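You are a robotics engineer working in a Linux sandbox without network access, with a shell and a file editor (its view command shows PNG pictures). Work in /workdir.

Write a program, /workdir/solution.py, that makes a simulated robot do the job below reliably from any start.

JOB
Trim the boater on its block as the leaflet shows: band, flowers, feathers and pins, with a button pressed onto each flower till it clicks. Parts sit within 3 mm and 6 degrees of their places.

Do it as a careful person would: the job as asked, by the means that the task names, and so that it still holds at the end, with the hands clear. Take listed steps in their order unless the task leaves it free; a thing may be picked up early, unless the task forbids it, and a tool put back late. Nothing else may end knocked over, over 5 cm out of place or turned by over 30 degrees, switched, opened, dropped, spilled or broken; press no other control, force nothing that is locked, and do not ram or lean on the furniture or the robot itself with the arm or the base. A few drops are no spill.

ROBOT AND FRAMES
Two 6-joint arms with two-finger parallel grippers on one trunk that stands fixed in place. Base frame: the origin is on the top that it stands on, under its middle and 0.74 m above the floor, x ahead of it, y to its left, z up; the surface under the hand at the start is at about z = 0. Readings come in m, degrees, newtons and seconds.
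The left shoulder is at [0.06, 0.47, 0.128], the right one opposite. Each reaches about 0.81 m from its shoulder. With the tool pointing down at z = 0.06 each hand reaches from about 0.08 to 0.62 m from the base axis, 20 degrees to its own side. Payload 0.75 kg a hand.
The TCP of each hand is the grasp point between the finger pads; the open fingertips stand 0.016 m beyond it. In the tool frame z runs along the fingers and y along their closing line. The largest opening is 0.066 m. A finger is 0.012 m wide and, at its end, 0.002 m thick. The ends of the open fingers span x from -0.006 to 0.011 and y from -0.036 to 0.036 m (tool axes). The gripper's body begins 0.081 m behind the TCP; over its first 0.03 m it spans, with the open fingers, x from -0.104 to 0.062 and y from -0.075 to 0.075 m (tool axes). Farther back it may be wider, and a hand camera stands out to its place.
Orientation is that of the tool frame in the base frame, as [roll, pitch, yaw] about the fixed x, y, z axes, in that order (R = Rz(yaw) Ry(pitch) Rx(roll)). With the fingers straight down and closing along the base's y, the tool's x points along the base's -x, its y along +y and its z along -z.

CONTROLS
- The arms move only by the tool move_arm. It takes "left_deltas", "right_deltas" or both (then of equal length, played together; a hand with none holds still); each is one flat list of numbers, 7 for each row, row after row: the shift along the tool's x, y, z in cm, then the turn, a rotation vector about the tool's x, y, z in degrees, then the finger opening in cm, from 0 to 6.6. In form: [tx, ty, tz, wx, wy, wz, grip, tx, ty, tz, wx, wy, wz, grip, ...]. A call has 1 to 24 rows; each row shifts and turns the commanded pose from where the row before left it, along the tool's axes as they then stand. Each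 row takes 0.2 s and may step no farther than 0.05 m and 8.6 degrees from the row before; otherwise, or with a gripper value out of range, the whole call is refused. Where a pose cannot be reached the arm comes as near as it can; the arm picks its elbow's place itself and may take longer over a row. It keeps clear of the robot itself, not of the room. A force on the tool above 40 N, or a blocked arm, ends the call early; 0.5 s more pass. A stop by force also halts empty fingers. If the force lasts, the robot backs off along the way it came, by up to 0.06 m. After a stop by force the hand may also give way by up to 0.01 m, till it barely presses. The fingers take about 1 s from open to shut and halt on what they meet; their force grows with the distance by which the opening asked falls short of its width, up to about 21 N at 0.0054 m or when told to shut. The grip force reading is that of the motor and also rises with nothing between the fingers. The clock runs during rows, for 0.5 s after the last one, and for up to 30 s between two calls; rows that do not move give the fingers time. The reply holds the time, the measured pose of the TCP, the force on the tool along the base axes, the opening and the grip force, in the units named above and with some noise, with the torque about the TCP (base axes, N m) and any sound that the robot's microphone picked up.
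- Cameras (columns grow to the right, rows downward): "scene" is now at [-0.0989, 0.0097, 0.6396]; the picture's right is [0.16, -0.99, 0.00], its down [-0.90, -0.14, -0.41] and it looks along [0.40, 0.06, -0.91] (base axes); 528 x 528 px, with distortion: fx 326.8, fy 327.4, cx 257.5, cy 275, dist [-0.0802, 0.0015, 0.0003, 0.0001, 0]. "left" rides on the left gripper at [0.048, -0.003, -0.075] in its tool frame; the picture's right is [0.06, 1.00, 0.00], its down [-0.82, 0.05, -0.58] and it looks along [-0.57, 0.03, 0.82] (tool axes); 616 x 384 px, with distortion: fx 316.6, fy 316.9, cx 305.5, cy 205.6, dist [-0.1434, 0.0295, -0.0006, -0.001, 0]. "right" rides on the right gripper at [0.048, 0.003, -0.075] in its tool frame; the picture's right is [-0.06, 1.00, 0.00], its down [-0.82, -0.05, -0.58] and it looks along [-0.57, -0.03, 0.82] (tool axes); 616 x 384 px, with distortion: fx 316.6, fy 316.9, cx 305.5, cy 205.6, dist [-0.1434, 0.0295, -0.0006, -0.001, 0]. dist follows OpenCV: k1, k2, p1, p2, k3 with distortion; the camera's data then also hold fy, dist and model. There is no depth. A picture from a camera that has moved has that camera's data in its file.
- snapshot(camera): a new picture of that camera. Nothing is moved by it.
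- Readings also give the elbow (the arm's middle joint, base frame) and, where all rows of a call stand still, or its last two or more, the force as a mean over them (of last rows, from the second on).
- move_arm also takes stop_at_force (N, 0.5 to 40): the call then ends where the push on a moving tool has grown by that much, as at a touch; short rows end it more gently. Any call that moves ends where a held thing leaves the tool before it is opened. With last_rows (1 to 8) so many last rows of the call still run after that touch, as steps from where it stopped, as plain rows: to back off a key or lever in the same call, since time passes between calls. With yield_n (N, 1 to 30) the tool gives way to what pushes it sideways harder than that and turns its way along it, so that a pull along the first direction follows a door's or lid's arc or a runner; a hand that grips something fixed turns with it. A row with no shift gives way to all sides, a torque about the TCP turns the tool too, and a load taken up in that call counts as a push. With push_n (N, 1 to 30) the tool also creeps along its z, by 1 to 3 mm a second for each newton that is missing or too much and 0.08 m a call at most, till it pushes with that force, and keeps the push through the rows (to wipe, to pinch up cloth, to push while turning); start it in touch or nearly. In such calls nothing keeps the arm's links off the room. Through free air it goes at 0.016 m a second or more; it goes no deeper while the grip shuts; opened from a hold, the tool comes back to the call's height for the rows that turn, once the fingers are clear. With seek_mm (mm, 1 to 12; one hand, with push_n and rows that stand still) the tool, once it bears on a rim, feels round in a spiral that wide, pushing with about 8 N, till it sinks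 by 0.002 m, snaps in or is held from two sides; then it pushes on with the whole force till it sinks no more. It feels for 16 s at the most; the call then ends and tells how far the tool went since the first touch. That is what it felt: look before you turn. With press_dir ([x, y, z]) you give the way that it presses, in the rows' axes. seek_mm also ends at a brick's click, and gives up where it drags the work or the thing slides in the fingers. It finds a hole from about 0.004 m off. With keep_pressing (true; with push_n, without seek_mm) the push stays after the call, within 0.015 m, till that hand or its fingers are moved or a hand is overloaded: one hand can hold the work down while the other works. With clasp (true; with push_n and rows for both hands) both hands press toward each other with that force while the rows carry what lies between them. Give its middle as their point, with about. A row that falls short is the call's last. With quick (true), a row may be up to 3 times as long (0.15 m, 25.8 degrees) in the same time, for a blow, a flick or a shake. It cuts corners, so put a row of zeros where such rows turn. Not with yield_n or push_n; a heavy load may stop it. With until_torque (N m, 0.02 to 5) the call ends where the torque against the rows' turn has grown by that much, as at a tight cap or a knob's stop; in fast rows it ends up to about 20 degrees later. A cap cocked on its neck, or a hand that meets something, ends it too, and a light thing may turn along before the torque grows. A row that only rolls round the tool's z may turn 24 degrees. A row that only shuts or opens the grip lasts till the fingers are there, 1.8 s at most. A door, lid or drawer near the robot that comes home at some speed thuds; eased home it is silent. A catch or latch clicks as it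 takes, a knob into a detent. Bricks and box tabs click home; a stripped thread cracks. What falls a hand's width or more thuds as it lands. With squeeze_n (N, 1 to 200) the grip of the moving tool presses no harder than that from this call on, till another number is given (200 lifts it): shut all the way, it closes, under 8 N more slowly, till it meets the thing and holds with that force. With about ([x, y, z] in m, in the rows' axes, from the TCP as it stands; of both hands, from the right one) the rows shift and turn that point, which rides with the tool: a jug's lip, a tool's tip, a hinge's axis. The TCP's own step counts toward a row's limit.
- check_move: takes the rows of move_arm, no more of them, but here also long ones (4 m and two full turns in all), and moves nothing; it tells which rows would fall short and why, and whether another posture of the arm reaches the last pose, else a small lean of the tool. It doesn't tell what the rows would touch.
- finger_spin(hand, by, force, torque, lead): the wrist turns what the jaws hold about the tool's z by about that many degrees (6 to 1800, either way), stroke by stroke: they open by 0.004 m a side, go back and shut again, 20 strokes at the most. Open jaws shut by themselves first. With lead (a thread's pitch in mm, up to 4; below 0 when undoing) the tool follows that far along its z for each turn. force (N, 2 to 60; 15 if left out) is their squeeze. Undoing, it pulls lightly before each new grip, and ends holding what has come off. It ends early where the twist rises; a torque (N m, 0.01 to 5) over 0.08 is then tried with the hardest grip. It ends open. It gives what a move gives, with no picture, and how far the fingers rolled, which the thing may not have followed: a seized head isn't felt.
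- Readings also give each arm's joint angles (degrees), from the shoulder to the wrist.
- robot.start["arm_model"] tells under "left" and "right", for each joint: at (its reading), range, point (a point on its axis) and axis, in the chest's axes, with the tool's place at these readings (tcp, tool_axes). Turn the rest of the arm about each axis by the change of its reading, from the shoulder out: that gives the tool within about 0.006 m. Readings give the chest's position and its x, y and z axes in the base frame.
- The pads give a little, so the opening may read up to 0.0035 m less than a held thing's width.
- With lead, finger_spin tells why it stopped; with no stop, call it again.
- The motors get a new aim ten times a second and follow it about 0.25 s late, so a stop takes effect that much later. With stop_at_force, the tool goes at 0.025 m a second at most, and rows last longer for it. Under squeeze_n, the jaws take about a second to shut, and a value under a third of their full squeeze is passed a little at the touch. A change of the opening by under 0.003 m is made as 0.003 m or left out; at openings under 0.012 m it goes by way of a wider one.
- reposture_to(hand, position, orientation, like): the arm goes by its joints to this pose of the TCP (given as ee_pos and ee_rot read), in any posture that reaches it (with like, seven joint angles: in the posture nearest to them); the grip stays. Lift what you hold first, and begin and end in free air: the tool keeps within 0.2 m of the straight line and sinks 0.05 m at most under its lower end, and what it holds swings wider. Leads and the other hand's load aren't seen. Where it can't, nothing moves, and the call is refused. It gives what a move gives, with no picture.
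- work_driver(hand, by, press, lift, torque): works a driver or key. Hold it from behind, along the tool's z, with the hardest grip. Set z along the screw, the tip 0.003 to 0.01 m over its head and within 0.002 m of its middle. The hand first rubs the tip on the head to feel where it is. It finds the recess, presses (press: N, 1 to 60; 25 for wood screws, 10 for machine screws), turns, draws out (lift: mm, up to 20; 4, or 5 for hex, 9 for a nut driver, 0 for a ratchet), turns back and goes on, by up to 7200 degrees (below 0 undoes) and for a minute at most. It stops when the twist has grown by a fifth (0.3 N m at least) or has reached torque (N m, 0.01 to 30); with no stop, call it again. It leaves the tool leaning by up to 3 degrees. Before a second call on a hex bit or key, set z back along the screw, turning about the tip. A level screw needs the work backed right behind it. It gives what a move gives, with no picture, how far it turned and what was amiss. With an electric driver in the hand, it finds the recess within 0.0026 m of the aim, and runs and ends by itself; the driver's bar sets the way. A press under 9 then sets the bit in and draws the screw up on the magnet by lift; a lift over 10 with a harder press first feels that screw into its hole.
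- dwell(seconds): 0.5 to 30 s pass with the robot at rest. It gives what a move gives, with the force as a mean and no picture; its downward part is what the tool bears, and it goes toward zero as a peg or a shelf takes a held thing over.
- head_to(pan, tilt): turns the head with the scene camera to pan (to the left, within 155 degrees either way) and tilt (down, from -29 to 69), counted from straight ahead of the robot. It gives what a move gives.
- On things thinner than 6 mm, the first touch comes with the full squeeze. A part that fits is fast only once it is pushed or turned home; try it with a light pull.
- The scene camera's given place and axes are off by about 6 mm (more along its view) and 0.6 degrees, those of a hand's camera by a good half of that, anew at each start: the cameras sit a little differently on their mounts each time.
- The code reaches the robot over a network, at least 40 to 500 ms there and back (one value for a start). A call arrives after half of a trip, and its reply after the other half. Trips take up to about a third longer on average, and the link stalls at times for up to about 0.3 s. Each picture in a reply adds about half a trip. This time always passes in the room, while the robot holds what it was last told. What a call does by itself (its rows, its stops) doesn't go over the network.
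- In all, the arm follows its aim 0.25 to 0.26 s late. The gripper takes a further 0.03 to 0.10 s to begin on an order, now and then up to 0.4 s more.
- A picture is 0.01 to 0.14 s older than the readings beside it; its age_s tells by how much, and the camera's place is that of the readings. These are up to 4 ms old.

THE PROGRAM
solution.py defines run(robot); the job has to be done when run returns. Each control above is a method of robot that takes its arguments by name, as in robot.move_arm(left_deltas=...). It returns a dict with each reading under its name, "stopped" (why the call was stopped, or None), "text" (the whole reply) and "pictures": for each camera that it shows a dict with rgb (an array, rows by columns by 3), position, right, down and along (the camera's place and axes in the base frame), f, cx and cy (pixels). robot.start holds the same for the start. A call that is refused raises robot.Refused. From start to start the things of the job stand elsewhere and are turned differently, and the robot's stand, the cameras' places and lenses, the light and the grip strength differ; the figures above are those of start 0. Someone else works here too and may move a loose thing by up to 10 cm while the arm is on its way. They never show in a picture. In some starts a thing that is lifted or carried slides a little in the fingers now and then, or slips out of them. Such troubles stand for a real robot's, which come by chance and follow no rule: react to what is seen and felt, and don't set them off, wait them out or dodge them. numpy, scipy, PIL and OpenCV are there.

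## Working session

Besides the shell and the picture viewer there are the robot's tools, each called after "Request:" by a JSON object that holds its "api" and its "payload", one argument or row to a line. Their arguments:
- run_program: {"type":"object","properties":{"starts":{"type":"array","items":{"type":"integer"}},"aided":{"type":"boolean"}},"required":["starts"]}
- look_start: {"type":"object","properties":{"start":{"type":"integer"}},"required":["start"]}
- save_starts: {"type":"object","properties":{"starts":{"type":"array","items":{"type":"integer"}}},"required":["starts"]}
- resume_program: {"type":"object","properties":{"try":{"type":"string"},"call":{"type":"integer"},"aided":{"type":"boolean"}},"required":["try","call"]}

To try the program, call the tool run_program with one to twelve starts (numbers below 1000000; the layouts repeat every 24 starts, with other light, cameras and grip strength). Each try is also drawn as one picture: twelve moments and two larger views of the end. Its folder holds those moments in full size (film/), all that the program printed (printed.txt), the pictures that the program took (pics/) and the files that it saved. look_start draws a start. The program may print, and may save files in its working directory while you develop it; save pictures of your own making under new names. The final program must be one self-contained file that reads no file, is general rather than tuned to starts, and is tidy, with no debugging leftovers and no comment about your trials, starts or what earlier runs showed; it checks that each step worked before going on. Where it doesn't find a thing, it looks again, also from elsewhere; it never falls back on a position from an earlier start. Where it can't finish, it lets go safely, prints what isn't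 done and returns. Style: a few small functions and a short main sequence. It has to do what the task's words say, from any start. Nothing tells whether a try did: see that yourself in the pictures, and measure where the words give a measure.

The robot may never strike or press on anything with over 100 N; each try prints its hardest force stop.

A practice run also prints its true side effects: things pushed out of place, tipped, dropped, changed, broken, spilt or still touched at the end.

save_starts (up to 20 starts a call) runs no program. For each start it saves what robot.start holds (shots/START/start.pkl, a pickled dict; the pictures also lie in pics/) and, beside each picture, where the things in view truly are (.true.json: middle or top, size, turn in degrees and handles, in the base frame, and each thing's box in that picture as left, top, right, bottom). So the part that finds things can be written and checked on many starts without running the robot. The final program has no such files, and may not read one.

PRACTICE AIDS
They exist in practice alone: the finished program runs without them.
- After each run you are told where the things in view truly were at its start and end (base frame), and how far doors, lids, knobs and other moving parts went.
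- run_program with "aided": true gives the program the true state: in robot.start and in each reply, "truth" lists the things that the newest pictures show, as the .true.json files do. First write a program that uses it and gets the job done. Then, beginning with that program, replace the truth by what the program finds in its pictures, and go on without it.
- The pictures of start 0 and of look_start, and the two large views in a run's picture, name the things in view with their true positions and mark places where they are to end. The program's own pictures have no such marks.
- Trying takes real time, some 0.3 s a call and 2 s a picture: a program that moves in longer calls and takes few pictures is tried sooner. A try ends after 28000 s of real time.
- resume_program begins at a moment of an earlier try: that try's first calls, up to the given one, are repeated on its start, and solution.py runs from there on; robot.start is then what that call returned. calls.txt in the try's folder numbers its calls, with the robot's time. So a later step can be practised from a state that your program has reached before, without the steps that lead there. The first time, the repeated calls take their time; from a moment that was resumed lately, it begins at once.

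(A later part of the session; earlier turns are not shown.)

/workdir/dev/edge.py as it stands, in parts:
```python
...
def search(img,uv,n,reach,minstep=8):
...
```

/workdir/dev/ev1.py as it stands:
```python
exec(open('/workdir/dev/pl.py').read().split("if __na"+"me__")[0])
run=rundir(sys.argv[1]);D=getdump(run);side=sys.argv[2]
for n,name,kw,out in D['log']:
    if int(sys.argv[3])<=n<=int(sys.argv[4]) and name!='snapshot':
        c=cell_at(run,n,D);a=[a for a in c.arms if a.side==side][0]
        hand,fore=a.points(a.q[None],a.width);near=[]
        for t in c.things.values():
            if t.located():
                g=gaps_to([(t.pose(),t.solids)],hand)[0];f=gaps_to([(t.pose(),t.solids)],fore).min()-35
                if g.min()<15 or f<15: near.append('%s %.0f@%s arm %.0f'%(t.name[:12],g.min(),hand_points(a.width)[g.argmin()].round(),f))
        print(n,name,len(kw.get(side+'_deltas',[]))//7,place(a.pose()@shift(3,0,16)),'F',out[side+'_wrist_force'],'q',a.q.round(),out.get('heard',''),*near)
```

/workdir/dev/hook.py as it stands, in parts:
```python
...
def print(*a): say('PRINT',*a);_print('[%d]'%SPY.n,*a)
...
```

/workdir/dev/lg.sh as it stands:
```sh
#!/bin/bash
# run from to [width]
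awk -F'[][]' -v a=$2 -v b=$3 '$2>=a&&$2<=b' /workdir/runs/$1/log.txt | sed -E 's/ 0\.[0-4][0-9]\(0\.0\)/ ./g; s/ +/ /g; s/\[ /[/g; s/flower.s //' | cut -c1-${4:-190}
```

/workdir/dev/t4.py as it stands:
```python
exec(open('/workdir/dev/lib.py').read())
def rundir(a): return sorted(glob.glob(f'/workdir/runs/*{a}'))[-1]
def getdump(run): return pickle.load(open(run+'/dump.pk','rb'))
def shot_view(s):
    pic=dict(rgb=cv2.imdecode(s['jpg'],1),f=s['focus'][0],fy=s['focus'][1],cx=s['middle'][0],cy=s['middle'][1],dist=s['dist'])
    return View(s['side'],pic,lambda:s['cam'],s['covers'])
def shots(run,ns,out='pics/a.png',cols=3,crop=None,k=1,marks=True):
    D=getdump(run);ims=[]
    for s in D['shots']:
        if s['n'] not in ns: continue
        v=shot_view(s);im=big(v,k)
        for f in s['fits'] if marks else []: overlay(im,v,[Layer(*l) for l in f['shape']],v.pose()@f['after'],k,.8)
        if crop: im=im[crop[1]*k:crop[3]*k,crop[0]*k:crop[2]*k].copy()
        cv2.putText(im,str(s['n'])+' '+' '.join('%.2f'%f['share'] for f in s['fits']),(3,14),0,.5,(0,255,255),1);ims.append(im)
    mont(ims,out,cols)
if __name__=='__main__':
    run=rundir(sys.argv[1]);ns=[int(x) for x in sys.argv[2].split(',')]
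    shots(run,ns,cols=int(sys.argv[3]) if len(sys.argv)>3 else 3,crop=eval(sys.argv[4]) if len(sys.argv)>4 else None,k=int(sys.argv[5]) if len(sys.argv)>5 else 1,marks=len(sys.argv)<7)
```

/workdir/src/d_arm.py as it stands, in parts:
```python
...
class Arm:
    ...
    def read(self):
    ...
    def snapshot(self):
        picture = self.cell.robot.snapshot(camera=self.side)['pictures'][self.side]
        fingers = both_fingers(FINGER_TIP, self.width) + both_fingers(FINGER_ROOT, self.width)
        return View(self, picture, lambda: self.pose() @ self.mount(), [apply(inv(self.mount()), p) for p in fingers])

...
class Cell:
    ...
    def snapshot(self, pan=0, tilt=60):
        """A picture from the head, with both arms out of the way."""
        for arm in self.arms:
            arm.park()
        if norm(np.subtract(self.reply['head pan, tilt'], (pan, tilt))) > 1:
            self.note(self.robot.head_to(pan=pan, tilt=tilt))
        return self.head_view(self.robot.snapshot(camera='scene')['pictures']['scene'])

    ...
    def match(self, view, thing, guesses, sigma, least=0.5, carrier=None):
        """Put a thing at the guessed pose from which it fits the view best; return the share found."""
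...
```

```bash
cd /workdir && bash dev/lg.sh 065_start550 225 258 200 | cut -c1-200; python3 dev/ev1.py 065_start550 right 248 262 | cut -c1-160; python3 dev/t4.py 065_start550 244,247,250,251,254,255,258,260,263 3 None 1 x; bash dev/lg.sh 064_start546 875 895 200
```

```text
[225] first r 1.00(0.7) 0.89(0.4) . . . 0.87(0.7) 0.97(0.6) 0.94(1.7) red button [307.3 -186.5 -0.2] yaw 0.1 tilt 0.0
[225] GRIP red button right 0 2.9
[227] glance r 1.00(0.2) . . . 0.50(0.0) 0.81(0.2) 0.89(0.2) red button [307.4 -186.6 -0.2] yaw 0.2 tilt 0.0
[234] descend left -1.2 [0.1 -0.1 1.1 0.1 -0.6 0. ] [0.8, 0.0, 1.6]
[235] closed 16.1 [0.2 -0. 1.2 -0.1 0.5 0. ]
[238] hold r 1.00(0.1) 0.86(0.2) . . . 0.89(0.2) 0.96(4.1) red button [309. -186.6 69.7] yaw 74.9 tilt 0.4 | in hand [-0.5 -0.1 0.7 -0.1 0.5 0. ] w16.1
[242] hold r 0.98(1.9) 0.91(0.8) 0.94(0.2) 0.85(0.3) . 0.81(0.6) 0.81(1.0) red button [235.1 63.9 73.3] yaw 151.2 tilt 0.7 | in hand [-0.6 0.1 0.7 -0.1 0.5 0. ] w16.1
[246] descend left -1.1 [0.6 0.3 1.1 0.2 0.1 0.1] [4.5, 11.9, 1.3]
[247] hold r 0.99(0.4) 0.96(0.3) 0.94(0.1) 0.85(0.1) . 0.89(0.1) 0.78(0.4) red button [237.2 65.1 55. ] yaw 150.5 tilt 0.4 | in hand [-0.7 0.1 0.6 -0.1 0.5 0. ] w16.1
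[253] descend left 0.8 [-0.4 0.2 -0.8 0.3 -0.3 0.3] [-4.6, -11.7, -1.9]
[254] hold r 0.98(0.3) 0.91(0.3) 0.94(0.1) 0.90(0.0) . 0.84(0.1) 0.93(0.2) red button [236.3 65.9 50. ] yaw 150.2 tilt 0.7 | in hand [-0.6 0.2 0.7 -0.1 0.5 0. ] w16.1
[257] descend left 12.2 [0.1 -3.8 -12.2 2. -0.2 -0.3] [-0.8, 0.9, 8.5]
[258] hold r . . . . . . 0.85(2.4) red button [238.5 69.9 51.7] yaw 150.7 tilt 2.2 | in hand [0.4 0.1 1.2 -0.1 0.5 0. ] w16.1
248 move_arm 4 [235.   66.5  52.5] F [-2.0, -5.5, -0.9] q [ 70.  44.  53.   6.  83. -75.]  hat 10@[ 8. -8. 16.] arm 25 red flower's -0@[2. 8. 8.] arm 25
249 move_arm 3 [235.2  66.9  52.4] F [-0.9, -1.9, 2.4] q [ 70.  44.  53.   6.  83. -75.]  hat 10@[ 8.  8. 16.] arm 25 red flower's -1@[2. 8. 8.] arm 25
250 move_arm 3 [237.6  67.   49.5] F [2.2, 6.6, 2.7] q [ 70.  44.  53.   6.  82. -75.]  hat 7@[-2.  8. 16.] arm 25 red flower 13@[ 8. 10. 16.] arm 25 red flower
251 move_arm 3 [236.6  66.5  49.2] F [-2.3, -5.2, -0.2] q [ 70.  44.  53.   6.  82. -75.]  hat 8@[ 8.  8. 16.] arm 25 red flower 13@[ 8. 10. 16.] arm 25 red flo
252 move_arm 3 [235.1  66.5  49. ] F [-0.5, -1.4, 0.9] q [ 70.  44.  53.   6.  82. -75.]  hat 7@[ 8.  8. 16.] arm 25 red flower 13@[ 8. 10. 16.] arm 25 red flow
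253 move_arm 3 [235.5  66.9  50.8] F [-4.6, -11.7, -1.9] q [ 70.  44.  53.   6.  82. -75.]  hat 8@[ 8.  8. 16.] arm 25 red flower 14@[ 8. 10. 16.] arm 25 red fl
255 move_arm 4 [236.5  68.2  46.8] F [-0.3, -0.8, 2.5] q [ 70.  44.  53.   6.  81. -75.]  hat 5@[ 8.  8. 16.] arm 25 red flower 10@[ 8. 10. 16.] arm 25 red flow
256 move_arm 4 [236.5  68.1  46.5] F [-1.6, -4.6, 6.7] q [ 70.  43.  54.   6.  81. -75.]  hat 5@[ 8.  8. 16.] arm 25 red flower 10@[ 8. 10. 16.] arm 25 red flow
257 move_arm 3 [238.5  70.3  51.9] F [-0.8, 0.9, 8.5] q [ 70.  43.  54.   6.  80. -75.]  hat 7@[ 8.  8. 16.] arm 25 red flower's -4@[2. 8. 8.] arm 25
259 move_arm 5 [239.3  71.1  61.8] F [-1.6, -3.2, -4.9] q [ 70.  43.  52.   6.  82. -75.]  red flower's -0@[ 8.  8. 16.] arm 25
261 move_arm 3 [237.6  67.2  60.3] F [-5.5, -15.2, -3.4] q [ 70.  44.  51.   6.  84. -75.]  red flower's -4@[ 2. -8.  8.] arm 25
262 move_arm 4 [238.1  64.8  52.9] F [1.9, 6.1, 5.5] q [ 70.  44.  52.   6.  83. -75.]  hat 10@[-2.  8. 16.] arm 25 red flower's -6@[ 2. -8.  0.] arm 25
[876] first r 0.94(1.2) . 0.92(0.2) 0.91(0.1) 0.78(0.1) 0.84(0.1) 0.95(0.5) purple feather [365.4 -67.5 50.4] yaw -49.8 tilt 0.4
[876] GRIP purple feather right 21 4.7
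[878] glance r 1.00(0.2) . 0.92(0.3) 0.65(0.2) 0.78(0.1) 0.76(0.2) 0.90(0.1) purple feather [365.3 -67.5 50.4] yaw -49.8 tilt 0.3
[884] descend left -4.7 [3.6 -2.4 2.9 0. 1. -1.1] [-3.6, -5.0, 1.6]
[885] closed 9.9 [0.1 -0.7 4.7 0.4 1.5 -0.3]
[886] !! move_arm heard: pop
[887] !! move_arm heard: snap
[888] hold r 0.97(1.0) . 0.62(2.0) . . 1.00(0.5) 0.57(0.0) 0.60(0.0) 0.57(1.4) purple feather [359.8 -65. 108.9] yaw -47.9 tilt 1.1 | in hand [0.5 -0.4 5. 0.1 0.4 1.5] w6.1
[892] hold r 0.95(0.6) . . 0.88(3.0) . 0.81(1.1) . . . purple feather [362.9 -69.6 105.7] yaw -1.4 tilt 0.8 | in hand [0.5 -0.4 5. 0.1 0.4 1.5] w6.1
```

View /workdir/pics/a.png

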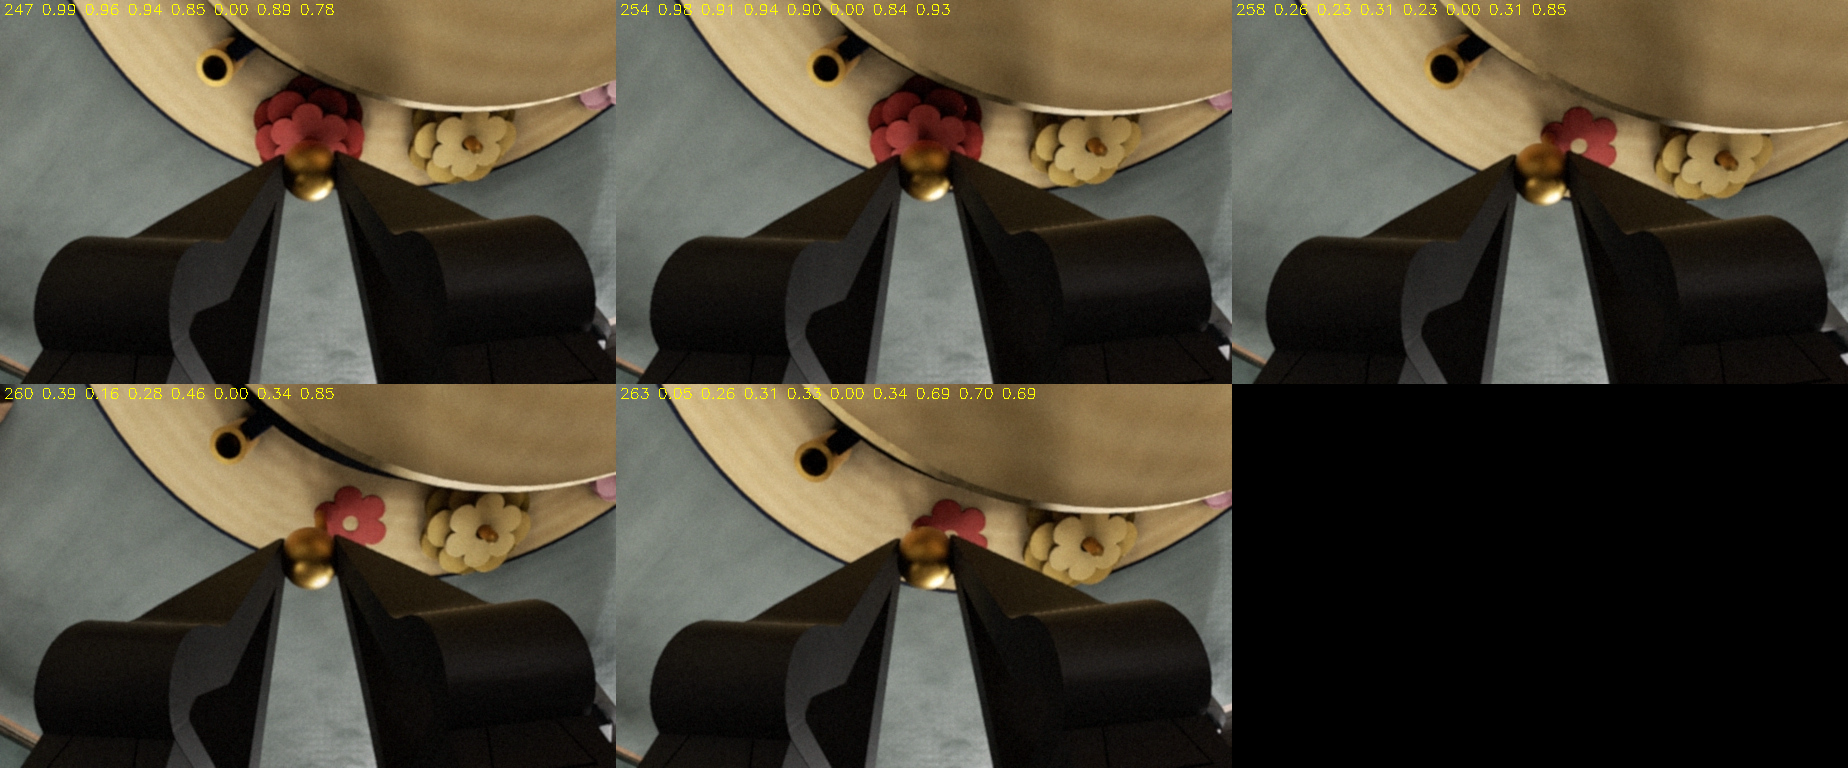

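```bash
cd /workdir && cat > dev/bj1.py <<'E'
import re,glob,sys,collections
S=collections.Counter()
for r in sorted(glob.glob('/workdir/runs/0[56][0-9]_start*')):
    try: L=open(r+'/log.txt').read().split('\n')
    except: continue
    i=0;prev=None;stuck=None
    for k,l in enumerate(L):
        m=re.match(r'\[ *(\d+)\] +descend left (-?[\d.]+)',l)
        if m:
            nxt=next((x for x in L[k+1:k+4] if ' hold ' in x or 'closed' in x),'')
            if 'button' in nxt and ' hold ' in nxt:
                z=float(re.search(r'button \[ *\S+ +\S+ +(\S+?) *\]',nxt).group(1))
                if z<20 or z>56: continue
                fits=re.findall(r'([01]\.\d\d)\(([\d.]+)\)',nxt)
                sh=max(float(b) for a,b in fits[:-1]);best=max(float(a) for a,b in fits[:-1])
                kind='stuck' if float(m.group(2))>4 else 'home' if z<44.5 else 'above'
                S[kind]+=1
                if sh>2.5 or best<.6: S[kind+' jolt']+=1; print(r[14:],kind,m.group(1),m.group(2),z,fits[:-1])
        if ' rest ' in l and 'button' in l and 'off [' in l and 'let go' in L[k+1]:
            fits=re.findall(r'([01]\.\d\d)\(([\d.]+)\)',l)
            sh=max(float(b) for a,b in fits[:-1]);best=max(float(a) for a,b in fits[:-1])
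            S['rest']+=1
            if sh>3 or best<.6: S['rest jolt']+=1; print(r[14:],'rest',l[:6],fits[:-1])
print(S)
E
python3 dev/bj1.py | sed "s/'//g; s/(0.00, 0.0), //g" | cut -c1-170 | tail -70; grep -n "PEG_TOP\|FLOWER_TOP\|BRIM_TOP =\|^BUTTON\|^HAT\|^def hat_shape" -A1 src/c_shapes.py | head -60
```

```text
053_start321 home 382 -0.4 38.0 [(0.30, 0.0), (0.00, 0.0)]
056_start402 home 430 0.5 39.0 [(1.00, 0.8), (0.73, 3.6), (0.96, 0.2), (0.80, 0.1), (0.94, 0.1), (0.89, 0.3)]
058_start507 home 357 -0.0 38.0 [(1.00, 0.2), (0.86, 0.2), (0.93, 0.1), (0.70, 0.1), (0.91, 3.0)]
061_start526 stuck 355 6.7 44.8 [(1.00, 0.2), (0.80, 0.2), (0.88, 0.1), (0.95, 0.1), (0.74, 2.7)]
061_start534 home 309 -0.2 38.3 [(0.24, 0.0), (0.00, 0.0)]
065_start550 stuck 257 12.2 51.7 [(0.26, 0.0), (0.23, 0.0), (0.31, 0.0), (0.23, 0.0), (0.31, 0.0)]
065_start550 above 281 0.3 50.4 [(0.48, 0.0), (0.33, 0.0), (0.43, 0.0), (0.49, 0.0)]
065_start550 stuck 284 10.8 50.4 [(0.47, 0.0), (0.29, 0.0), (0.46, 0.0), (0.49, 0.0)]
065_start550 stuck 351 6.5 50.6 [(0.95, 2.7), (0.23, 0.0), (0.81, 3.2), (0.74, 1.9)]
065_start553 rest [282]  [(0.31, 0.0), (0.36, 0.0), (0.34, 0.0), (0.94, 3.8), (0.57, 4.4)]
Counter({above: 700, home: 369, rest: 359, stuck: 104, home jolt: 4, stuck jolt: 4, above jolt: 1, rest jolt: 1})
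67:BRIM_TOP, PEG_TOP, CROWN_TOP = 25.0, 44.3, 88.0
68-PEGS = {'red': (-60.6, 88.3), 'yellow': (-95.7, 34.2), 'pink': (-95.7, -34.2), 'blue': (-60.6, -88.3)}
--
70:HAT_SOLIDS = solids(drum(127, 137, 21, BRIM_TOP - 1), drum(115, 125, 0, 21), CROWN,
71:                    *(lathe((3, BRIM_TOP), (3, PEG_TOP), x=x, y=y) for x, y in PEGS.values()))
72-
--
87:FLOWER_TOP, BUTTON_TOP = 11.0, 14.0
88:FLOWER = [Layer(DARK, [oval(3.1, 3.1, FLOWER_TOP)]), Layer(ANY, petals(10.2, 5.6, 0, FLOWER_TOP)),
89-          Layer(ANY, petals(13.7, 8, 30, 8.1)), Layer(ANY, petals(14.8, 8.6, 0, 4, 0))]
--
92:BUTTON = [Layer(GILT, [lathe((8.3, 0), (8.7, 4), (8.85, 8), (8, 11), (5, 13.4), (1, BUTTON_TOP))], round=True)]
93:BUTTON_BACK = [Layer(DARK, [oval(3.2, 3.2, 0)], round=True), Layer(ANY, [oval(8.3, 8.3, 0)], round=True), *BUTTON]
94-SHAFT_LENGTH = 21.0
--
121:def hat_shape(bare_pegs):
122:    pegs = [lathe((2.4, BRIM_TOP), (2.4, PEG_TOP - 2.4), (1.7, PEG_TOP - 0.7), (0.3, PEG_TOP), x=x, y=y)
123-            for x, y in bare_pegs]
```

```bash
cd /workdir && sed -n '274,281p' runs/065_start553/calls.txt | cut -c1-200; sed -n '253,259p' runs/065_start550/calls.txt | cut -c1-200; python3 - <<'E'
exec(open('/workdir/dev/t4.py').read().split("if __na"+"me__")[0])
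for r,a,b in (('065_start553',274,280),('065_start550',255,258)):
    D=getdump(rundir(r))
    for n,name,kw,out in D['log']:
        if a<=n<=b:
            print(n,name,{k:(np.round(v,3).reshape(-1,7)[[0,-1]].tolist() if k.endswith('deltas') else v) for k,v in kw.items()})
            print('   ',{k:v for k,v in out.items() if k.startswith('right') and 'elbow' not in k or k in('time','heard','stopped')})
E
cat dev/mk.sh; ls dev
```

```text
274 602.3 s move_arm
275 603.9 s move_arm
276 605.4 s move_arm
277 605.7 s snapshot
278 608.9 s move_arm
279 610.9 s move_arm
280 612.3 s move_arm
281 614.3 s move_arm
253 571.1 s move_arm
254 571.5 s snapshot
255 574.6 s move_arm
256 576.3 s move_arm
257 577.8 s move_arm
258 578.2 s snapshot
259 581.5 s move_arm
274 move_arm {'right_deltas': [[0.005, 0.014, 0.283, -0.016, -0.004, -0.08, 0.0], [0.0, 0.0, -0.0, -0.0, 0.0, -0.0, 0.0]]}
    {'stopped': None, 'time': 602.3, 'right_ee_pos': [0.2245, 0.0657, 0.0611], 'right_ee_rot': [-178.1, 0.7, -42.8], 'right_wrist_force': [-2.1, -5.7, 1.4], 'right_mean force': [-1.27, -4.13, 1.54], 'right_wrist_torque': [0.06, -0.04, 0.0], 'right_gripper_width': 0.0162, 'right_grip_force': 33.5, 'right_joint angles': [73.0, 45.4, 0.0, 51.4, -0.3, 81.2, -64.2], "right joints allow a turn about the tool's z of": [240.0, -110.0]}
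275 move_arm {'right_deltas': [[0.005, 0.011, 0.174, -0.016, 0.002, 0.111, 0.0], [-0.0, 0.0, 0.0, -0.0, 0.0, -0.0, 0.0]]}
    {'stopped': None, 'time': 603.9, 'right_ee_pos': [0.2243, 0.0656, 0.0582], 'right_ee_rot': [-178.0, 0.8, -42.8], 'right_wrist_force': [1.0, 4.8, 2.7], 'right_mean force': [1.7, 4.73, 3.26], 'right_wrist_torque': [-0.24, -0.02, 0.0], 'right_gripper_width': 0.0162, 'right_grip_force': 33.0, 'right_joint angles': [73.0, 45.4, 0.0, 51.9, -0.2, 80.5, -64.2], "right joints allow a turn about the tool's z of": [240.0, -110.0]}
276 move_arm {'right_deltas': [[0.021, 0.0, 0.217, 0.019, 0.044, 0.211, 0.0], [0.0, 0.0, 0.0, 0.0, -0.0, 0.0, 0.0]]}
    {'stopped': None, 'time': 605.4, 'right_ee_pos': [0.2241, 0.0651, 0.0555], 'right_ee_rot': [-178.2, 0.8, -43.1], 'right_wrist_force': [-2.3, -7.5, 1.5], 'right_mean force': [-1.74, -4.51, 2.12], 'right_wrist_torque': [0.16, -0.11, 0.05], 'right_gripper_width': 0.0162, 'right_grip_force': 33.1, 'right_joint angles': [73.0, 45.5, 0.0, 52.2, -0.2, 80.3, -63.9], "right joints allow a turn about the tool's z of": [240.0, -110.0]}
277 snapshot {'camera': 'right'}
    {'stopped': None}
278 move_arm {'right_deltas': [[0.0, 0.0, 0.0, 0.0, -0.0, 0.0, 0.0], [-0.0, -0.0, 0.0, 0.0, -0.0, 0.0, 0.0]], 'squeeze_n': 2}
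    {'stopped': None, 'time': 608.9, 'right_ee_pos': [0.2254, 0.0655, 0.0593], 'right_ee_rot': [-178.0, 0.9, -43.3], 'right_wrist_force': [-0.2, -1.7, 4.6], 'right_mean force': [-0.64, -3.35, 5.06], 'right_wrist_torque': [-0.24, 0.05, 0.0], 'right_gripper_width': 0.0164, 'right_grip_force': 4.0, 'right_joint angles': [72.9, 45.3, 0.0, 52.0, -0.2, 80.5, -63.8], "right joints allow a turn about the tool's z of": [240.0, -110.0], 'heard': 'snap'}
279 move_arm {'right_deltas': [[0.0, 0.0, 0.0, 0.0, -0.0, 0.0, 2.8], [-0.0, -0.0, 0.0, 0.0, -0.0, 0.0, 2.8]]}
    {'stopped': None, 'time': 610.9, 'right_ee_pos': [0.2251, 0.0652, 0.0558], 'right_ee_rot': [-178.2, 0.7, -43.3], 'right_wrist_force': [-0.3, -0.1, 3.2], 'right_mean force': [0.0, -0.4, 3.04], 'right_wrist_torque': [-0.21, 0.0, 0.02], 'right_gripper_width': 0.0276, 'right_grip_force': 0.0, 'right_joint angles': [72.9, 45.6, 0.0, 52.0, -0.1, 80.5, -63.8], "right joints allow a turn about the tool's z of": [240.0, -110.0]}
280 move_arm {'right_deltas': [[-0.084, -0.36, -1.183, 0.886, -0.331, 0.185, 2.8], [-0.032, -0.055, -0.717, 0.351, -0.175, -0.004, 2.8]]}
    {'stopped': None, 'time': 612.3, 'right_ee_pos': [0.2252, 0.0654, 0.0644], 'right_ee_rot': [-178.4, 0.7, -43.3], 'right_wrist_force': [0.1, -1.3, -4.5], 'right_wrist_torque': [0.21, -0.11, 0.03], 'right_gripper_width': 0.0276, 'right_grip_force': 0.0, 'right_joint angles': [72.9, 45.6, 0.0, 50.5, -0.1, 82.2, -63.8], "right joints allow a turn about the tool's z of": [230.0, -110.0]}
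255 move_arm {'right_deltas': [[0.154, 0.104, 0.681, -0.45, 0.253, -0.029, 0.0], [0.0, 0.0, 0.0, 0.0, 0.0, 0.0, 0.0]]}
    {'stopped': None, 'time': 574.6, 'right_ee_pos': [0.2253, 0.0593, 0.0676], 'right_ee_rot': [180.0, 6.4, -35.3], 'right_wrist_force': [-0.3, -0.8, 2.5], 'right_mean force': [-0.12, 0.39, 3.12], 'right_wrist_torque': [-0.06, 0.11, -0.01], 'right_gripper_width': 0.0161, 'right_grip_force': 26.2, 'right_joint angles': [70.4, 43.8, 0.0, 53.4, 6.2, 81.1, -75.1], "right joints allow a turn about the tool's z of": [250.0, -100.0]}
256 move_arm {'right_deltas': [[0.045, 0.061, 0.175, -0.171, 0.07, 0.276, 0.0], [0.0, 0.0, 0.0, 0.0, -0.0, 0.0, 0.0]]}
    {'stopped': None, 'time': 576.3, 'right_ee_pos': [0.2253, 0.0591, 0.0674], 'right_ee_rot': [-179.8, 6.5, -35.5], 'right_wrist_force': [-1.6, -4.6, 6.7], 'right_mean force': [-0.95, -1.78, 5.9], 'right_wrist_torque': [0.16, -0.14, -0.02], 'right_gripper_width': 0.0161, 'right_grip_force': 26.0, 'right_joint angles': [70.4, 43.5, 0.0, 53.9, 6.2, 80.7, -75.0], "right joints allow a turn about the tool's z of": [250.0, -100.0]}
257 move_arm {'right_deltas': [[-0.133, -0.245, -0.488, 0.972, -0.287, -0.65, 0.0], [0.0, 0.0, 0.0, -0.0, -0.0, 0.0, 0.0]]}
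    {'stopped': None, 'time': 577.8, 'right_ee_pos': [0.2272, 0.061, 0.0727], 'right_ee_rot': [-178.8, 6.6, -35.4], 'right_wrist_force': [-0.8, 0.9, 8.5], 'right_mean force': [0.6, 1.7, 9.91], 'right_wrist_torque': [-0.27, 0.02, 0.02], 'right_gripper_width': 0.0161, 'right_grip_force': 25.9, 'right_joint angles': [70.4, 43.0, 0.0, 53.8, 6.0, 80.3, -75.0], "right joints allow a turn about the tool's z of": [250.0, -100.0]}
258 snapshot {'camera': 'right'}
    {'stopped': None}
#!/bin/bash
# development build; "final" leaves the hooks out
cd /workdir
python3 - "$@" <<'P'
import glob,sys
text='\n\n\n'.join(open(f).read().strip('\n') for f in sorted(glob.glob('src/[a-z]_*.py')))+'\n'
for extra in sys.argv[1:]:
    if extra!='final': text+='\n'+open(extra).read()
if 'final' not in sys.argv: text+=open('dev/hook.py').read()
open('solution.py','w').write(text)
P
b1.py
b2.py
ba1.py
ba2.pkl
ba2.py
base0.py
bj1.py
bows.pk
c1.py
c2.py
c3.py
ca1.py
data.py
e1.py
e2.py
e3.py
e4.py
e5.py
edge.py
ev1.py
f1.py
f2.py
f3.py
f4.py
f5.py
f6.py
f7.py
fing.py
fingers.pk
fingers2.pk
fviews.pk
fy1.py
fy2.py
fy2_a.pk
fy2_b.pk
fy3.py
g1.py
hook.py
j1.py
j2.py
j3.py
j4.py
j5.py
j6.py
k1.py
k10.py
k11.py
k12.py
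k2.py
k3.py
k4.py
k5.py
k6.py
k6b.py
k7.py
k8.py
k9.py
kfit.py
kfit2.py
kin.py
kq.py
lg.sh
lib.py
m1.py
m2.py
m3.py
m4.py
m5.py
mk.sh
mont.py
p1.py
p2.py
p3.py
p4.py
p5.py
p6.py
p7.py
p8.py
p9.py
pl.py
pl2.py
pl3.py
pl4.py
pl5.py
plot.py
pr1.py
probe.pk
q1.py
q2.py
q3.py
q4.py
q5.py
rec.py
s0.py
s1.py
s1.sh
s10.py
s11.py
s12.py
s13.py
s2.py
s3.py
s4.py
s5.py
s6.py
s7.py
s8.py
s9.py
src_030
src_031
src_033
src_037
src_042
src_052
src_053
src_056
src_056pre
src_058
src_060
sub.py
t1.py
t10.py
t11.py
t12.py
t13.py
t14.py
t15.py
t16.py
t17.py
t18.py
t19.py
t2.py
t20.py
t21.py
t22.py
t3.py
t30.py
t31.py
t32.py
t33.py
t34.py
t4.py
t5.py
t6.py
t7.py
t8.py
t9.py
v.py
vane_p.pk
vanes.pk
x0.py
x1.py
x2.py
x3.py
```

```bash
cd /workdir && python3 - <<'E'
exec(open('/workdir/dev/t4.py').read().split("if __na"+"me__")[0])
import re
out=[]
for r in sorted(glob.glob('/workdir/runs/06[0-5]_start*')):
    try: D=getdump(r)
    except: continue
    g=[o[s+'_grip_force'] for n,name,kw,o in D['log'] for s in('left','right') if s+'_gripper_width' in o and 0.0155<o[s+'_gripper_width']<0.0168 and o[s+'_grip_force']>10]
    if g: out.append('%s:%.0f'%(r[-3:],np.median(g)))
print(*out)
E
cp solution.py dev/solution_065.py
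cat > solution.py <<'E'
import numpy as np, time, cv2
def run(robot):
    rng=np.random.default_rng(1)
    def mv(rows,**k):
        r=robot.move_arm(right_deltas=[float(v) for row in rows for v in row],**k)
        return r
    z0=None
    for i in range(25):
        r=mv([[0]*7]*5,squeeze_n=2)
        print(i,'soft',r['right_ee_pos'],r['right_mean force'],r.get('heard'))
        if r.get('heard') or z0 and r['right_ee_pos'][2]>z0+0.0025: break
        z0=z0 or r['right_ee_pos'][2]
        r=mv([[0]*7]*5,squeeze_n=200)
        print(i,'hard',r['right_ee_pos'],r['right_mean force'],r.get('heard'))
        if r.get('heard') or r['right_ee_pos'][2]>z0+0.0025: break
    robot.snapshot(camera='right')
E
```

```text
512:32 516:33 517:33 518:24 519:24 520:33 521:23 522:22 523:25 524:30 525:28 526:29 527:33 528:33 529:28 530:33 531:33 532:33 533:21 534:33 536:28 537:24 538:31 539:32 540:33 541:33 542:31 543:23 544:32 545:25 546:24 547:32 548:33 540:33 542:31 549:33 550:26 551:33 552:30 553:33 554:33 555:22 556:22 557:26 558:33
```

Request:
{"api": "resume_program", "payload": {
  "try": "065_start553",
  "call": 277
}}

```text
start 553: the program ran to its end; ended at 608 s after 2 calls; force stops 0; side effects: ht button0 is still touched; picture: runs/066_start553/film.png
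truly, at the start (base frame, m): navy hat band middle [0.148, 0.227, 0.013], turned 2.0 degrees; green feather middle [0.37, 0.34, 0.07], turned -89.0 degrees; pearl hat pin middle [0.369, 0.24, 0.038], turned -89.0 degrees; purple feather middle [0.37, 0.29, 0.07], turned -89.0 degrees; pearl hat pin middle [0.37, 0.19, 0.038], turned -89.0 degrees; red felt flower middle [0.105, -0.049, 0.006], turned -14.0 degrees; yellow felt flower middle [0.055, -0.249, 0.006], turned 1.0 degrees; pink felt flower middle [0.393, -0.163, 0.006], turned -178.0 degrees; blue felt flower middle [0.3, -0.285, 0.006], turned -97.0 degrees; gilt press button middle [0.301, -0.21, 0.007], turned 34.0 degrees; gilt press button middle [0.239, -0.276, 0.007], turned -28.0 degrees; gilt press button middle [0.206, -0.223, 0.007], turned 82.0 degrees; gilt press button middle [0.046, -0.162, 0.007], turned 157.0 degrees; plain boater middle [0.292, -0.03, 0.055], turned -90.0 degrees; leaflet middle [0.532, -0.215, 0.133], turned -90.0 degrees; feather holder middle [0.369, 0.265, 0.014], turned -89.0 degrees
truly, at the end (base frame, m): navy hat band middle [0.292, -0.034, 0.044], turned -90.0 degrees; green feather middle [0.37, 0.34, 0.07], turned -89.0 degrees; pearl hat pin middle [0.369, 0.24, 0.038], turned -89.0 degrees; purple feather middle [0.37, 0.29, 0.07], turned -89.0 degrees; pearl hat pin middle [0.37, 0.19, 0.038], turned -89.0 degrees; red felt flower middle [0.229, 0.052, 0.028], turned 32.0 degrees; yellow felt flower middle [0.197, 0.004, 0.038], turned -93.0 degrees; pink felt flower middle [0.197, -0.065, 0.037], turned -89.0 degrees; blue felt flower middle [0.232, -0.119, 0.036], turned -30.0 degrees; gilt press button middle [0.232, 0.058, 0.052], turned 111.0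 degrees; gilt press button middle [0.239, -0.276, 0.007], turned -28.0 degrees; gilt press button middle [0.206, -0.223, 0.007], turned 82.0 degrees; gilt press button middle [0.046, -0.162, 0.007], turned 157.0 degrees; plain boater middle [0.293, -0.03, 0.062], turned -90.0 degrees; feather holder middle [0.369, 0.265, 0.014], turned -89.0 degrees; leaflet middle [0.526, 0.26, 0.133], turned 90.0 degrees
0 soft [0.2252, 0.0656, 0.0582] [0.77, 1.94, 5.24] snap
```

```bash
cd /workdir && cat > solution.py <<'E'
import numpy as np, time, cv2
def run(robot):
    def mv(tag,rows,**k):
        r=robot.move_arm(right_deltas=[float(v) for row in rows for v in row],**k)
        print(tag,r['right_ee_pos'],r.get('right_mean force'),r['right_gripper_width'],r['right_grip_force'],r.get('heard'))
        return r.get('heard')
    if mv('wait',[[0]*7]*24): return
    if mv('wait',[[0]*7]*24): return
    for s in (20,15,10,7,5,4,3,2):
        if mv('sq%d'%s,[[0]*7]*6,squeeze_n=s): return
    mv('open',[[0]*6+[2.8]]*5)
    robot.snapshot(camera='right')
E
```

```text
(no output)
```

Request:
{"api": "resume_program", "payload": {
  "try": "065_start553",
  "call": 277
}}

```text
start 553: the program ran to its end; ended at 612 s after 1 calls; force stops 0; side effects: ht button0 is still touched; picture: runs/067_start553/film.png
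truly, at the start (base frame, m): navy hat band middle [0.148, 0.227, 0.013], turned 2.0 degrees; green feather middle [0.37, 0.34, 0.07], turned -89.0 degrees; pearl hat pin middle [0.369, 0.24, 0.038], turned -89.0 degrees; purple feather middle [0.37, 0.29, 0.07], turned -89.0 degrees; pearl hat pin middle [0.37, 0.19, 0.038], turned -89.0 degrees; red felt flower middle [0.105, -0.049, 0.006], turned -14.0 degrees; yellow felt flower middle [0.055, -0.249, 0.006], turned 1.0 degrees; pink felt flower middle [0.393, -0.163, 0.006], turned -178.0 degrees; blue felt flower middle [0.3, -0.285, 0.006], turned -97.0 degrees; gilt press button middle [0.301, -0.21, 0.007], turned 34.0 degrees; gilt press button middle [0.239, -0.276, 0.007], turned -28.0 degrees; gilt press button middle [0.206, -0.223, 0.007], turned 82.0 degrees; gilt press button middle [0.046, -0.162, 0.007], turned 157.0 degrees; plain boater middle [0.292, -0.03, 0.055], turned -90.0 degrees; leaflet middle [0.532, -0.215, 0.133], turned -90.0 degrees; feather holder middle [0.369, 0.265, 0.014], turned -89.0 degrees
truly, at the end (base frame, m): navy hat band middle [0.292, -0.034, 0.046], turned -90.0 degrees; green feather middle [0.37, 0.34, 0.07], turned -89.0 degrees; pearl hat pin middle [0.369, 0.24, 0.038], turned -89.0 degrees; purple feather middle [0.37, 0.29, 0.07], turned -89.0 degrees; pearl hat pin middle [0.37, 0.19, 0.038], turned -89.0 degrees; red felt flower middle [0.229, 0.052, 0.028], turned 32.0 degrees; yellow felt flower middle [0.197, 0.004, 0.039], turned -93.0 degrees; pink felt flower middle [0.197, -0.065, 0.038], turned -89.0 degrees; blue felt flower middle [0.232, -0.119, 0.038], turned -30.0 degrees; gilt press button middle [0.232, 0.059, 0.052], turned 111.0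 degrees; gilt press button middle [0.239, -0.276, 0.007], turned -28.0 degrees; gilt press button middle [0.206, -0.223, 0.007], turned 82.0 degrees; gilt press button middle [0.046, -0.162, 0.007], turned 157.0 degrees; plain boater middle [0.293, -0.03, 0.063], turned -90.0 degrees; feather holder middle [0.369, 0.265, 0.014], turned -89.0 degrees; leaflet middle [0.526, 0.26, 0.133], turned 90.0 degrees
wait [0.2253, 0.0657, 0.0597] [-1.19, -5.14, 5.88] 0.0158 33.1 snap
```

```bash
cd /workdir && python3 - <<'E'
exec(open('/workdir/dev/t4.py').read().split("if __na"+"me__")[0])
D=getdump(rundir('065_start553'))
kw=[kw for n,name,kw,out in D['log'] if n==276][0]
open('solution.py','w').write('''import numpy as np, time, cv2
def run(robot):
    def mv(tag,rows,**k):
        r=robot.move_arm(right_deltas=[float(v) for row in rows for v in row],**k)
        print(tag,r['time'],r['right_ee_pos'],r.get('right_mean force'),r['right_gripper_width'],r['right_grip_force'],r.get('heard'))
        return r.get('heard')
    time.sleep(0.37)
    if mv('276',[%r]): return
    for i in range(4):
        if mv('wait',[[0]*7]*24): return
    rng=np.random.default_rng(0)
    for i in range(14):
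        d=np.r_[rng.normal(0,.1,2),rng.uniform(0,.15),0,0,0,0]
        if mv('in',[d]+[[0]*7]*14): return
        if mv('out',[-d]+[[0]*7]*14): return
    robot.snapshot(camera='right')
'''%kw['right_deltas'])
E
```

```text
(no output)
```

Request:
{"api": "resume_program", "payload": {
  "try": "065_start553",
  "call": 275
}}

```text
start 553: the program ran to its end; ended at 736 s after 34 calls; force stops 0; side effects: ht button0 is still touched; picture: runs/068_start553/film.png
truly, at the start (base frame, m): navy hat band middle [0.148, 0.227, 0.013], turned 2.0 degrees; green feather middle [0.37, 0.34, 0.07], turned -89.0 degrees; pearl hat pin middle [0.369, 0.24, 0.038], turned -89.0 degrees; purple feather middle [0.37, 0.29, 0.07], turned -89.0 degrees; pearl hat pin middle [0.37, 0.19, 0.038], turned -89.0 degrees; red felt flower middle [0.105, -0.049, 0.006], turned -14.0 degrees; yellow felt flower middle [0.055, -0.249, 0.006], turned 1.0 degrees; pink felt flower middle [0.393, -0.163, 0.006], turned -178.0 degrees; blue felt flower middle [0.3, -0.285, 0.006], turned -97.0 degrees; gilt press button middle [0.301, -0.21, 0.007], turned 34.0 degrees; gilt press button middle [0.239, -0.276, 0.007], turned -28.0 degrees; gilt press button middle [0.206, -0.223, 0.007], turned 82.0 degrees; gilt press button middle [0.046, -0.162, 0.007], turned 157.0 degrees; plain boater middle [0.292, -0.03, 0.055], turned -90.0 degrees; leaflet middle [0.532, -0.215, 0.133], turned -90.0 degrees; feather holder middle [0.369, 0.265, 0.014], turned -89.0 degrees
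truly, at the end (base frame, m): navy hat band middle [0.29, -0.035, 0.038], turned -90.0 degrees; green feather middle [0.37, 0.34, 0.07], turned -89.0 degrees; pearl hat pin middle [0.369, 0.24, 0.038], turned -89.0 degrees; purple feather middle [0.37, 0.29, 0.07], turned -89.0 degrees; pearl hat pin middle [0.37, 0.19, 0.038], turned -89.0 degrees; red felt flower middle [0.232, 0.058, 0.031], turned 47.0 degrees; yellow felt flower middle [0.196, 0.004, 0.031], turned -92.0 degrees; pink felt flower middle [0.195, -0.065, 0.031], turned -90.0 degrees; blue felt flower middle [0.23, -0.119, 0.031], turned -30.0 degrees; gilt press button middle [0.231, 0.058, 0.045], turned 112.0 degrees; gilt press button middle [0.239, -0.276, 0.007], turned -28.0 degrees; gilt press button middle [0.206, -0.223, 0.007], turned 82.0 degrees; gilt press button middle [0.046, -0.162, 0.007], turned 157.0 degrees; plain boater middle [0.291, -0.031, 0.055], turned -90.0 degrees; feather holder middle [0.369, 0.265, 0.014], turned -89.0 degrees; leaflet middle [0.526, 0.26, 0.133], turned 90.0 degrees
276 605.8 [0.2244, 0.0652, 0.0552] [-1.41, -5.19, 1.46] 0.0164 32.9 None
wait 611.5 [0.2241, 0.065, 0.0544] [-1.9, -5.84, 1.26] 0.016 32.7 None
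wait 617.1 [0.224, 0.0651, 0.0544] [-1.25, -4.25, 2.27] 0.016 33.1 None
wait 622.7 [0.224, 0.0652, 0.0544] [-0.87, -3.13, 2.56] 0.016 33.0 None
wait 628.4 [0.224, 0.0652, 0.0544] [-0.59, -2.4, 2.88] 0.016 33.4 None
in 632.2 [0.224, 0.0653, 0.0544] [-1.14, -3.92, 2.48] 0.016 33.2 None
out 636.1 [0.224, 0.0653, 0.0544] [-0.92, -3.04, 2.39] 0.016 33.0 None
in 640.0 [0.2241, 0.0654, 0.0543] [-0.51, -1.58, 3.76] 0.016 33.1 None
out 643.8 [0.2242, 0.0654, 0.0544] [-1.46, -4.44, 2.49] 0.016 33.0 None
in 647.6 [0.2241, 0.0651, 0.0542] [3.86, 13.12, 7.27] 0.016 32.7 None
out 651.4 [0.2241, 0.0649, 0.0544] [-2.21, -6.81, 1.87] 0.016 33.3 None
in 655.2 [0.2241, 0.0648, 0.0544] [-3.79, -12.09, 0.11] 0.016 32.8 None
out 659.0 [0.2241, 0.0649, 0.0543] [-0.48, -1.76, 2.93] 0.016 33.0 None
in 662.9 [0.224, 0.0651, 0.0543] [-0.67, -3.25, 3.67] 0.016 33.1 None
out 666.8 [0.224, 0.0652, 0.0543] [-0.91, -2.87, 2.69] 0.016 32.8 None
in 670.6 [0.2241, 0.0652, 0.0543] [-0.83, -2.19, 3.12] 0.016 33.1 None
out 674.4 [0.2241, 0.0652, 0.0543] [-0.4, -1.66, 2.99] 0.016 33.0 None
in 678.3 [0.2241, 0.0652, 0.0542] [3.32, 10.98, 6.51] 0.016 33.0 None
out 682.1 [0.2241, 0.0652, 0.0543] [-1.36, -4.41, 2.67] 0.016 32.6 None
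in 685.9 [0.2242, 0.0651, 0.0543] [0.48, 2.83, 4.09] 0.016 32.7 None
out 689.7 [0.2243, 0.0651, 0.0543] [-1.27, -3.89, 2.48] 0.016 32.5 None
in 693.5 [0.2244, 0.0652, 0.0542] [2.49, 8.84, 6.47] 0.016 33.1 None
out 697.3 [0.2242, 0.0648, 0.0543] [-0.82, -2.23, 2.81] 0.016 33.2 None
in 701.2 [0.2243, 0.065, 0.0543] [-1.87, -6.41, 2.64] 0.016 32.9 None
out 705.0 [0.2242, 0.065, 0.0543] [0.4, 0.92, 3.68] 0.016 33.3 None
in 708.8 [0.2242, 0.0652, 0.0544] [-2.85, -9.91, 1.1] 0.016 33.3 None
out 712.6 [0.2242, 0.0652, 0.0543] [-0.87, -2.61, 2.43] 0.016 33.4 None
in 716.4 [0.2242, 0.0651, 0.0542] [2.46, 8.27, 5.63] 0.016 33.2 None
out 720.2 [0.2242, 0.065, 0.0542] [2.04, 6.96, 5.52] 0.016 33.2 None
in 724.2 [0.2242, 0.065, 0.0542] [0.95, 3.04, 5.27] 0.016 33.0 None
out 728.0 [0.2242, 0.0649, 0.0544] [-1.79, -5.66, 1.49] 0.016 32.5 None
in 731.8 [0.2244, 0.0649, 0.0543] [-2.79, -7.66, 1.33] 0.016 32.4 None
out 735.6 [0.2244, 0.065, 0.0543] [0.7, 1.93, 3.85] 0.016 32.8 None
```

```bash
cd /workdir && cat > dev/jolt_exp.py <<'E'
import numpy as np, time, cv2
SQ=200; SEED=1; N=150
def run(robot):
    rng=np.random.default_rng(SEED)
    def mv(rows,**k):
        return robot.move_arm(right_deltas=[float(v) for row in rows for v in row],**k)
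    def red():
        im=robot.snapshot(camera='right')['pictures']['right']['rgb'].astype(int)
        return int(((im[...,0]>1.9*im[...,1])&(im[...,0]>1.7*im[...,2])&(im[...,0]>40))[:230,200:430].sum())
    r=mv([[0]*7]*5,squeeze_n=SQ); a0=red(); zs=[]; at=np.zeros(3)
    for i in range(N):
        rows=[]
        for k in range(4):
            to=np.r_[rng.normal(0,.12,2),(.35 if k%2 else -.9)+rng.uniform(-.15,.15)]
            rows+=[np.r_[(to-at)/3,0,0,0,0]]*3+[[0]*7]*3; at=to
        r=mv(rows); zs.append(round(1000*r['right_ee_pos'][2],1))
        if r.get('heard') or r['stopped'] or r['right_gripper_width']<0.012: print('event',i,r.get('heard'),r['stopped'],r['right_gripper_width']); break
        if i%15==14:
            a=red(); print(i,r['time'],a0,a,min(zs[-15:]),max(zs[-15:]))
            if a<0.5*a0: break
    print(zs[-12:],red())
E
cp dev/jolt_exp.py solution.py
```

```text
(no output)
```

Request:
{"api": "resume_program", "payload": {
  "try": "065_start553",
  "call": 275
}}

```text
start 553: the program ran to its end; ended at 1065 s after 89 calls; force stops 0; side effects: ht button0 is still touched; picture: runs/069_start553/film.png
truly, at the start (base frame, m): navy hat band middle [0.148, 0.227, 0.013], turned 2.0 degrees; green feather middle [0.37, 0.34, 0.07], turned -89.0 degrees; pearl hat pin middle [0.369, 0.24, 0.038], turned -89.0 degrees; purple feather middle [0.37, 0.29, 0.07], turned -89.0 degrees; pearl hat pin middle [0.37, 0.19, 0.038], turned -89.0 degrees; red felt flower middle [0.105, -0.049, 0.006], turned -14.0 degrees; yellow felt flower middle [0.055, -0.249, 0.006], turned 1.0 degrees; pink felt flower middle [0.393, -0.163, 0.006], turned -178.0 degrees; blue felt flower middle [0.3, -0.285, 0.006], turned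 -97.0 degrees; gilt press button middle [0.301, -0.21, 0.007], turned 34.0 degrees; gilt press button middle [0.239, -0.276, 0.007], turned -28.0 degrees; gilt press button middle [0.206, -0.223, 0.007], turned 82.0 degrees; gilt press button middle [0.046, -0.162, 0.007], turned 157.0 degrees; plain boater middle [0.292, -0.03, 0.055], turned -90.0 degrees; leaflet middle [0.532, -0.215, 0.133], turned -90.0 degrees; feather holder middle [0.369, 0.265, 0.014], turned -89.0 degrees
truly, at the end (base frame, m): navy hat band middle [0.291, -0.035, 0.038], turned -90.0 degrees; green feather middle [0.37, 0.34, 0.07], turned -89.0 degrees; pearl hat pin middle [0.369, 0.24, 0.038], turned -89.0 degrees; purple feather middle [0.37, 0.29, 0.07], turned -89.0 degrees; pearl hat pin middle [0.37, 0.19, 0.038], turned -89.0 degrees; red felt flower middle [0.23, 0.057, 0.031], turned -35.0 degrees; yellow felt flower middle [0.195, 0.003, 0.031], turned -92.0 degrees; pink felt flower middle [0.196, -0.065, 0.031], turned -91.0 degrees; blue felt flower middle [0.231, -0.119, 0.031], turned -30.0 degrees; gilt press button middle [0.228, 0.058, 0.064], turned 111.0 degrees; gilt press button middle [0.239, -0.276, 0.007], turned -28.0 degrees; gilt press button middle [0.206, -0.223, 0.007], turned 82.0 degrees; gilt press button middle [0.046, -0.162, 0.007], turned 157.0 degrees; plain boater middle [0.292, -0.03, 0.055], turned -89.0 degrees; feather holder middle [0.369, 0.265, 0.014], turned -89.0 degrees; leaflet middle [0.526, 0.26, 0.133], turned 90.0 degrees
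14 690.6 3295 3770 49.8 55.2
29 775.5 3295 3029 49.7 56.7
44 860.2 3295 3349 49.7 54.4
59 944.9 3295 3365 49.8 53.9
74 1030.1 3295 3463 49.7 53.1
event 80 None None 0.0116
[51.3, 50.1, 50.4, 52.4, 50.7, 49.7, 55.2, 52.1, 53.0, 52.5, 49.8, 52.3] 3423
```

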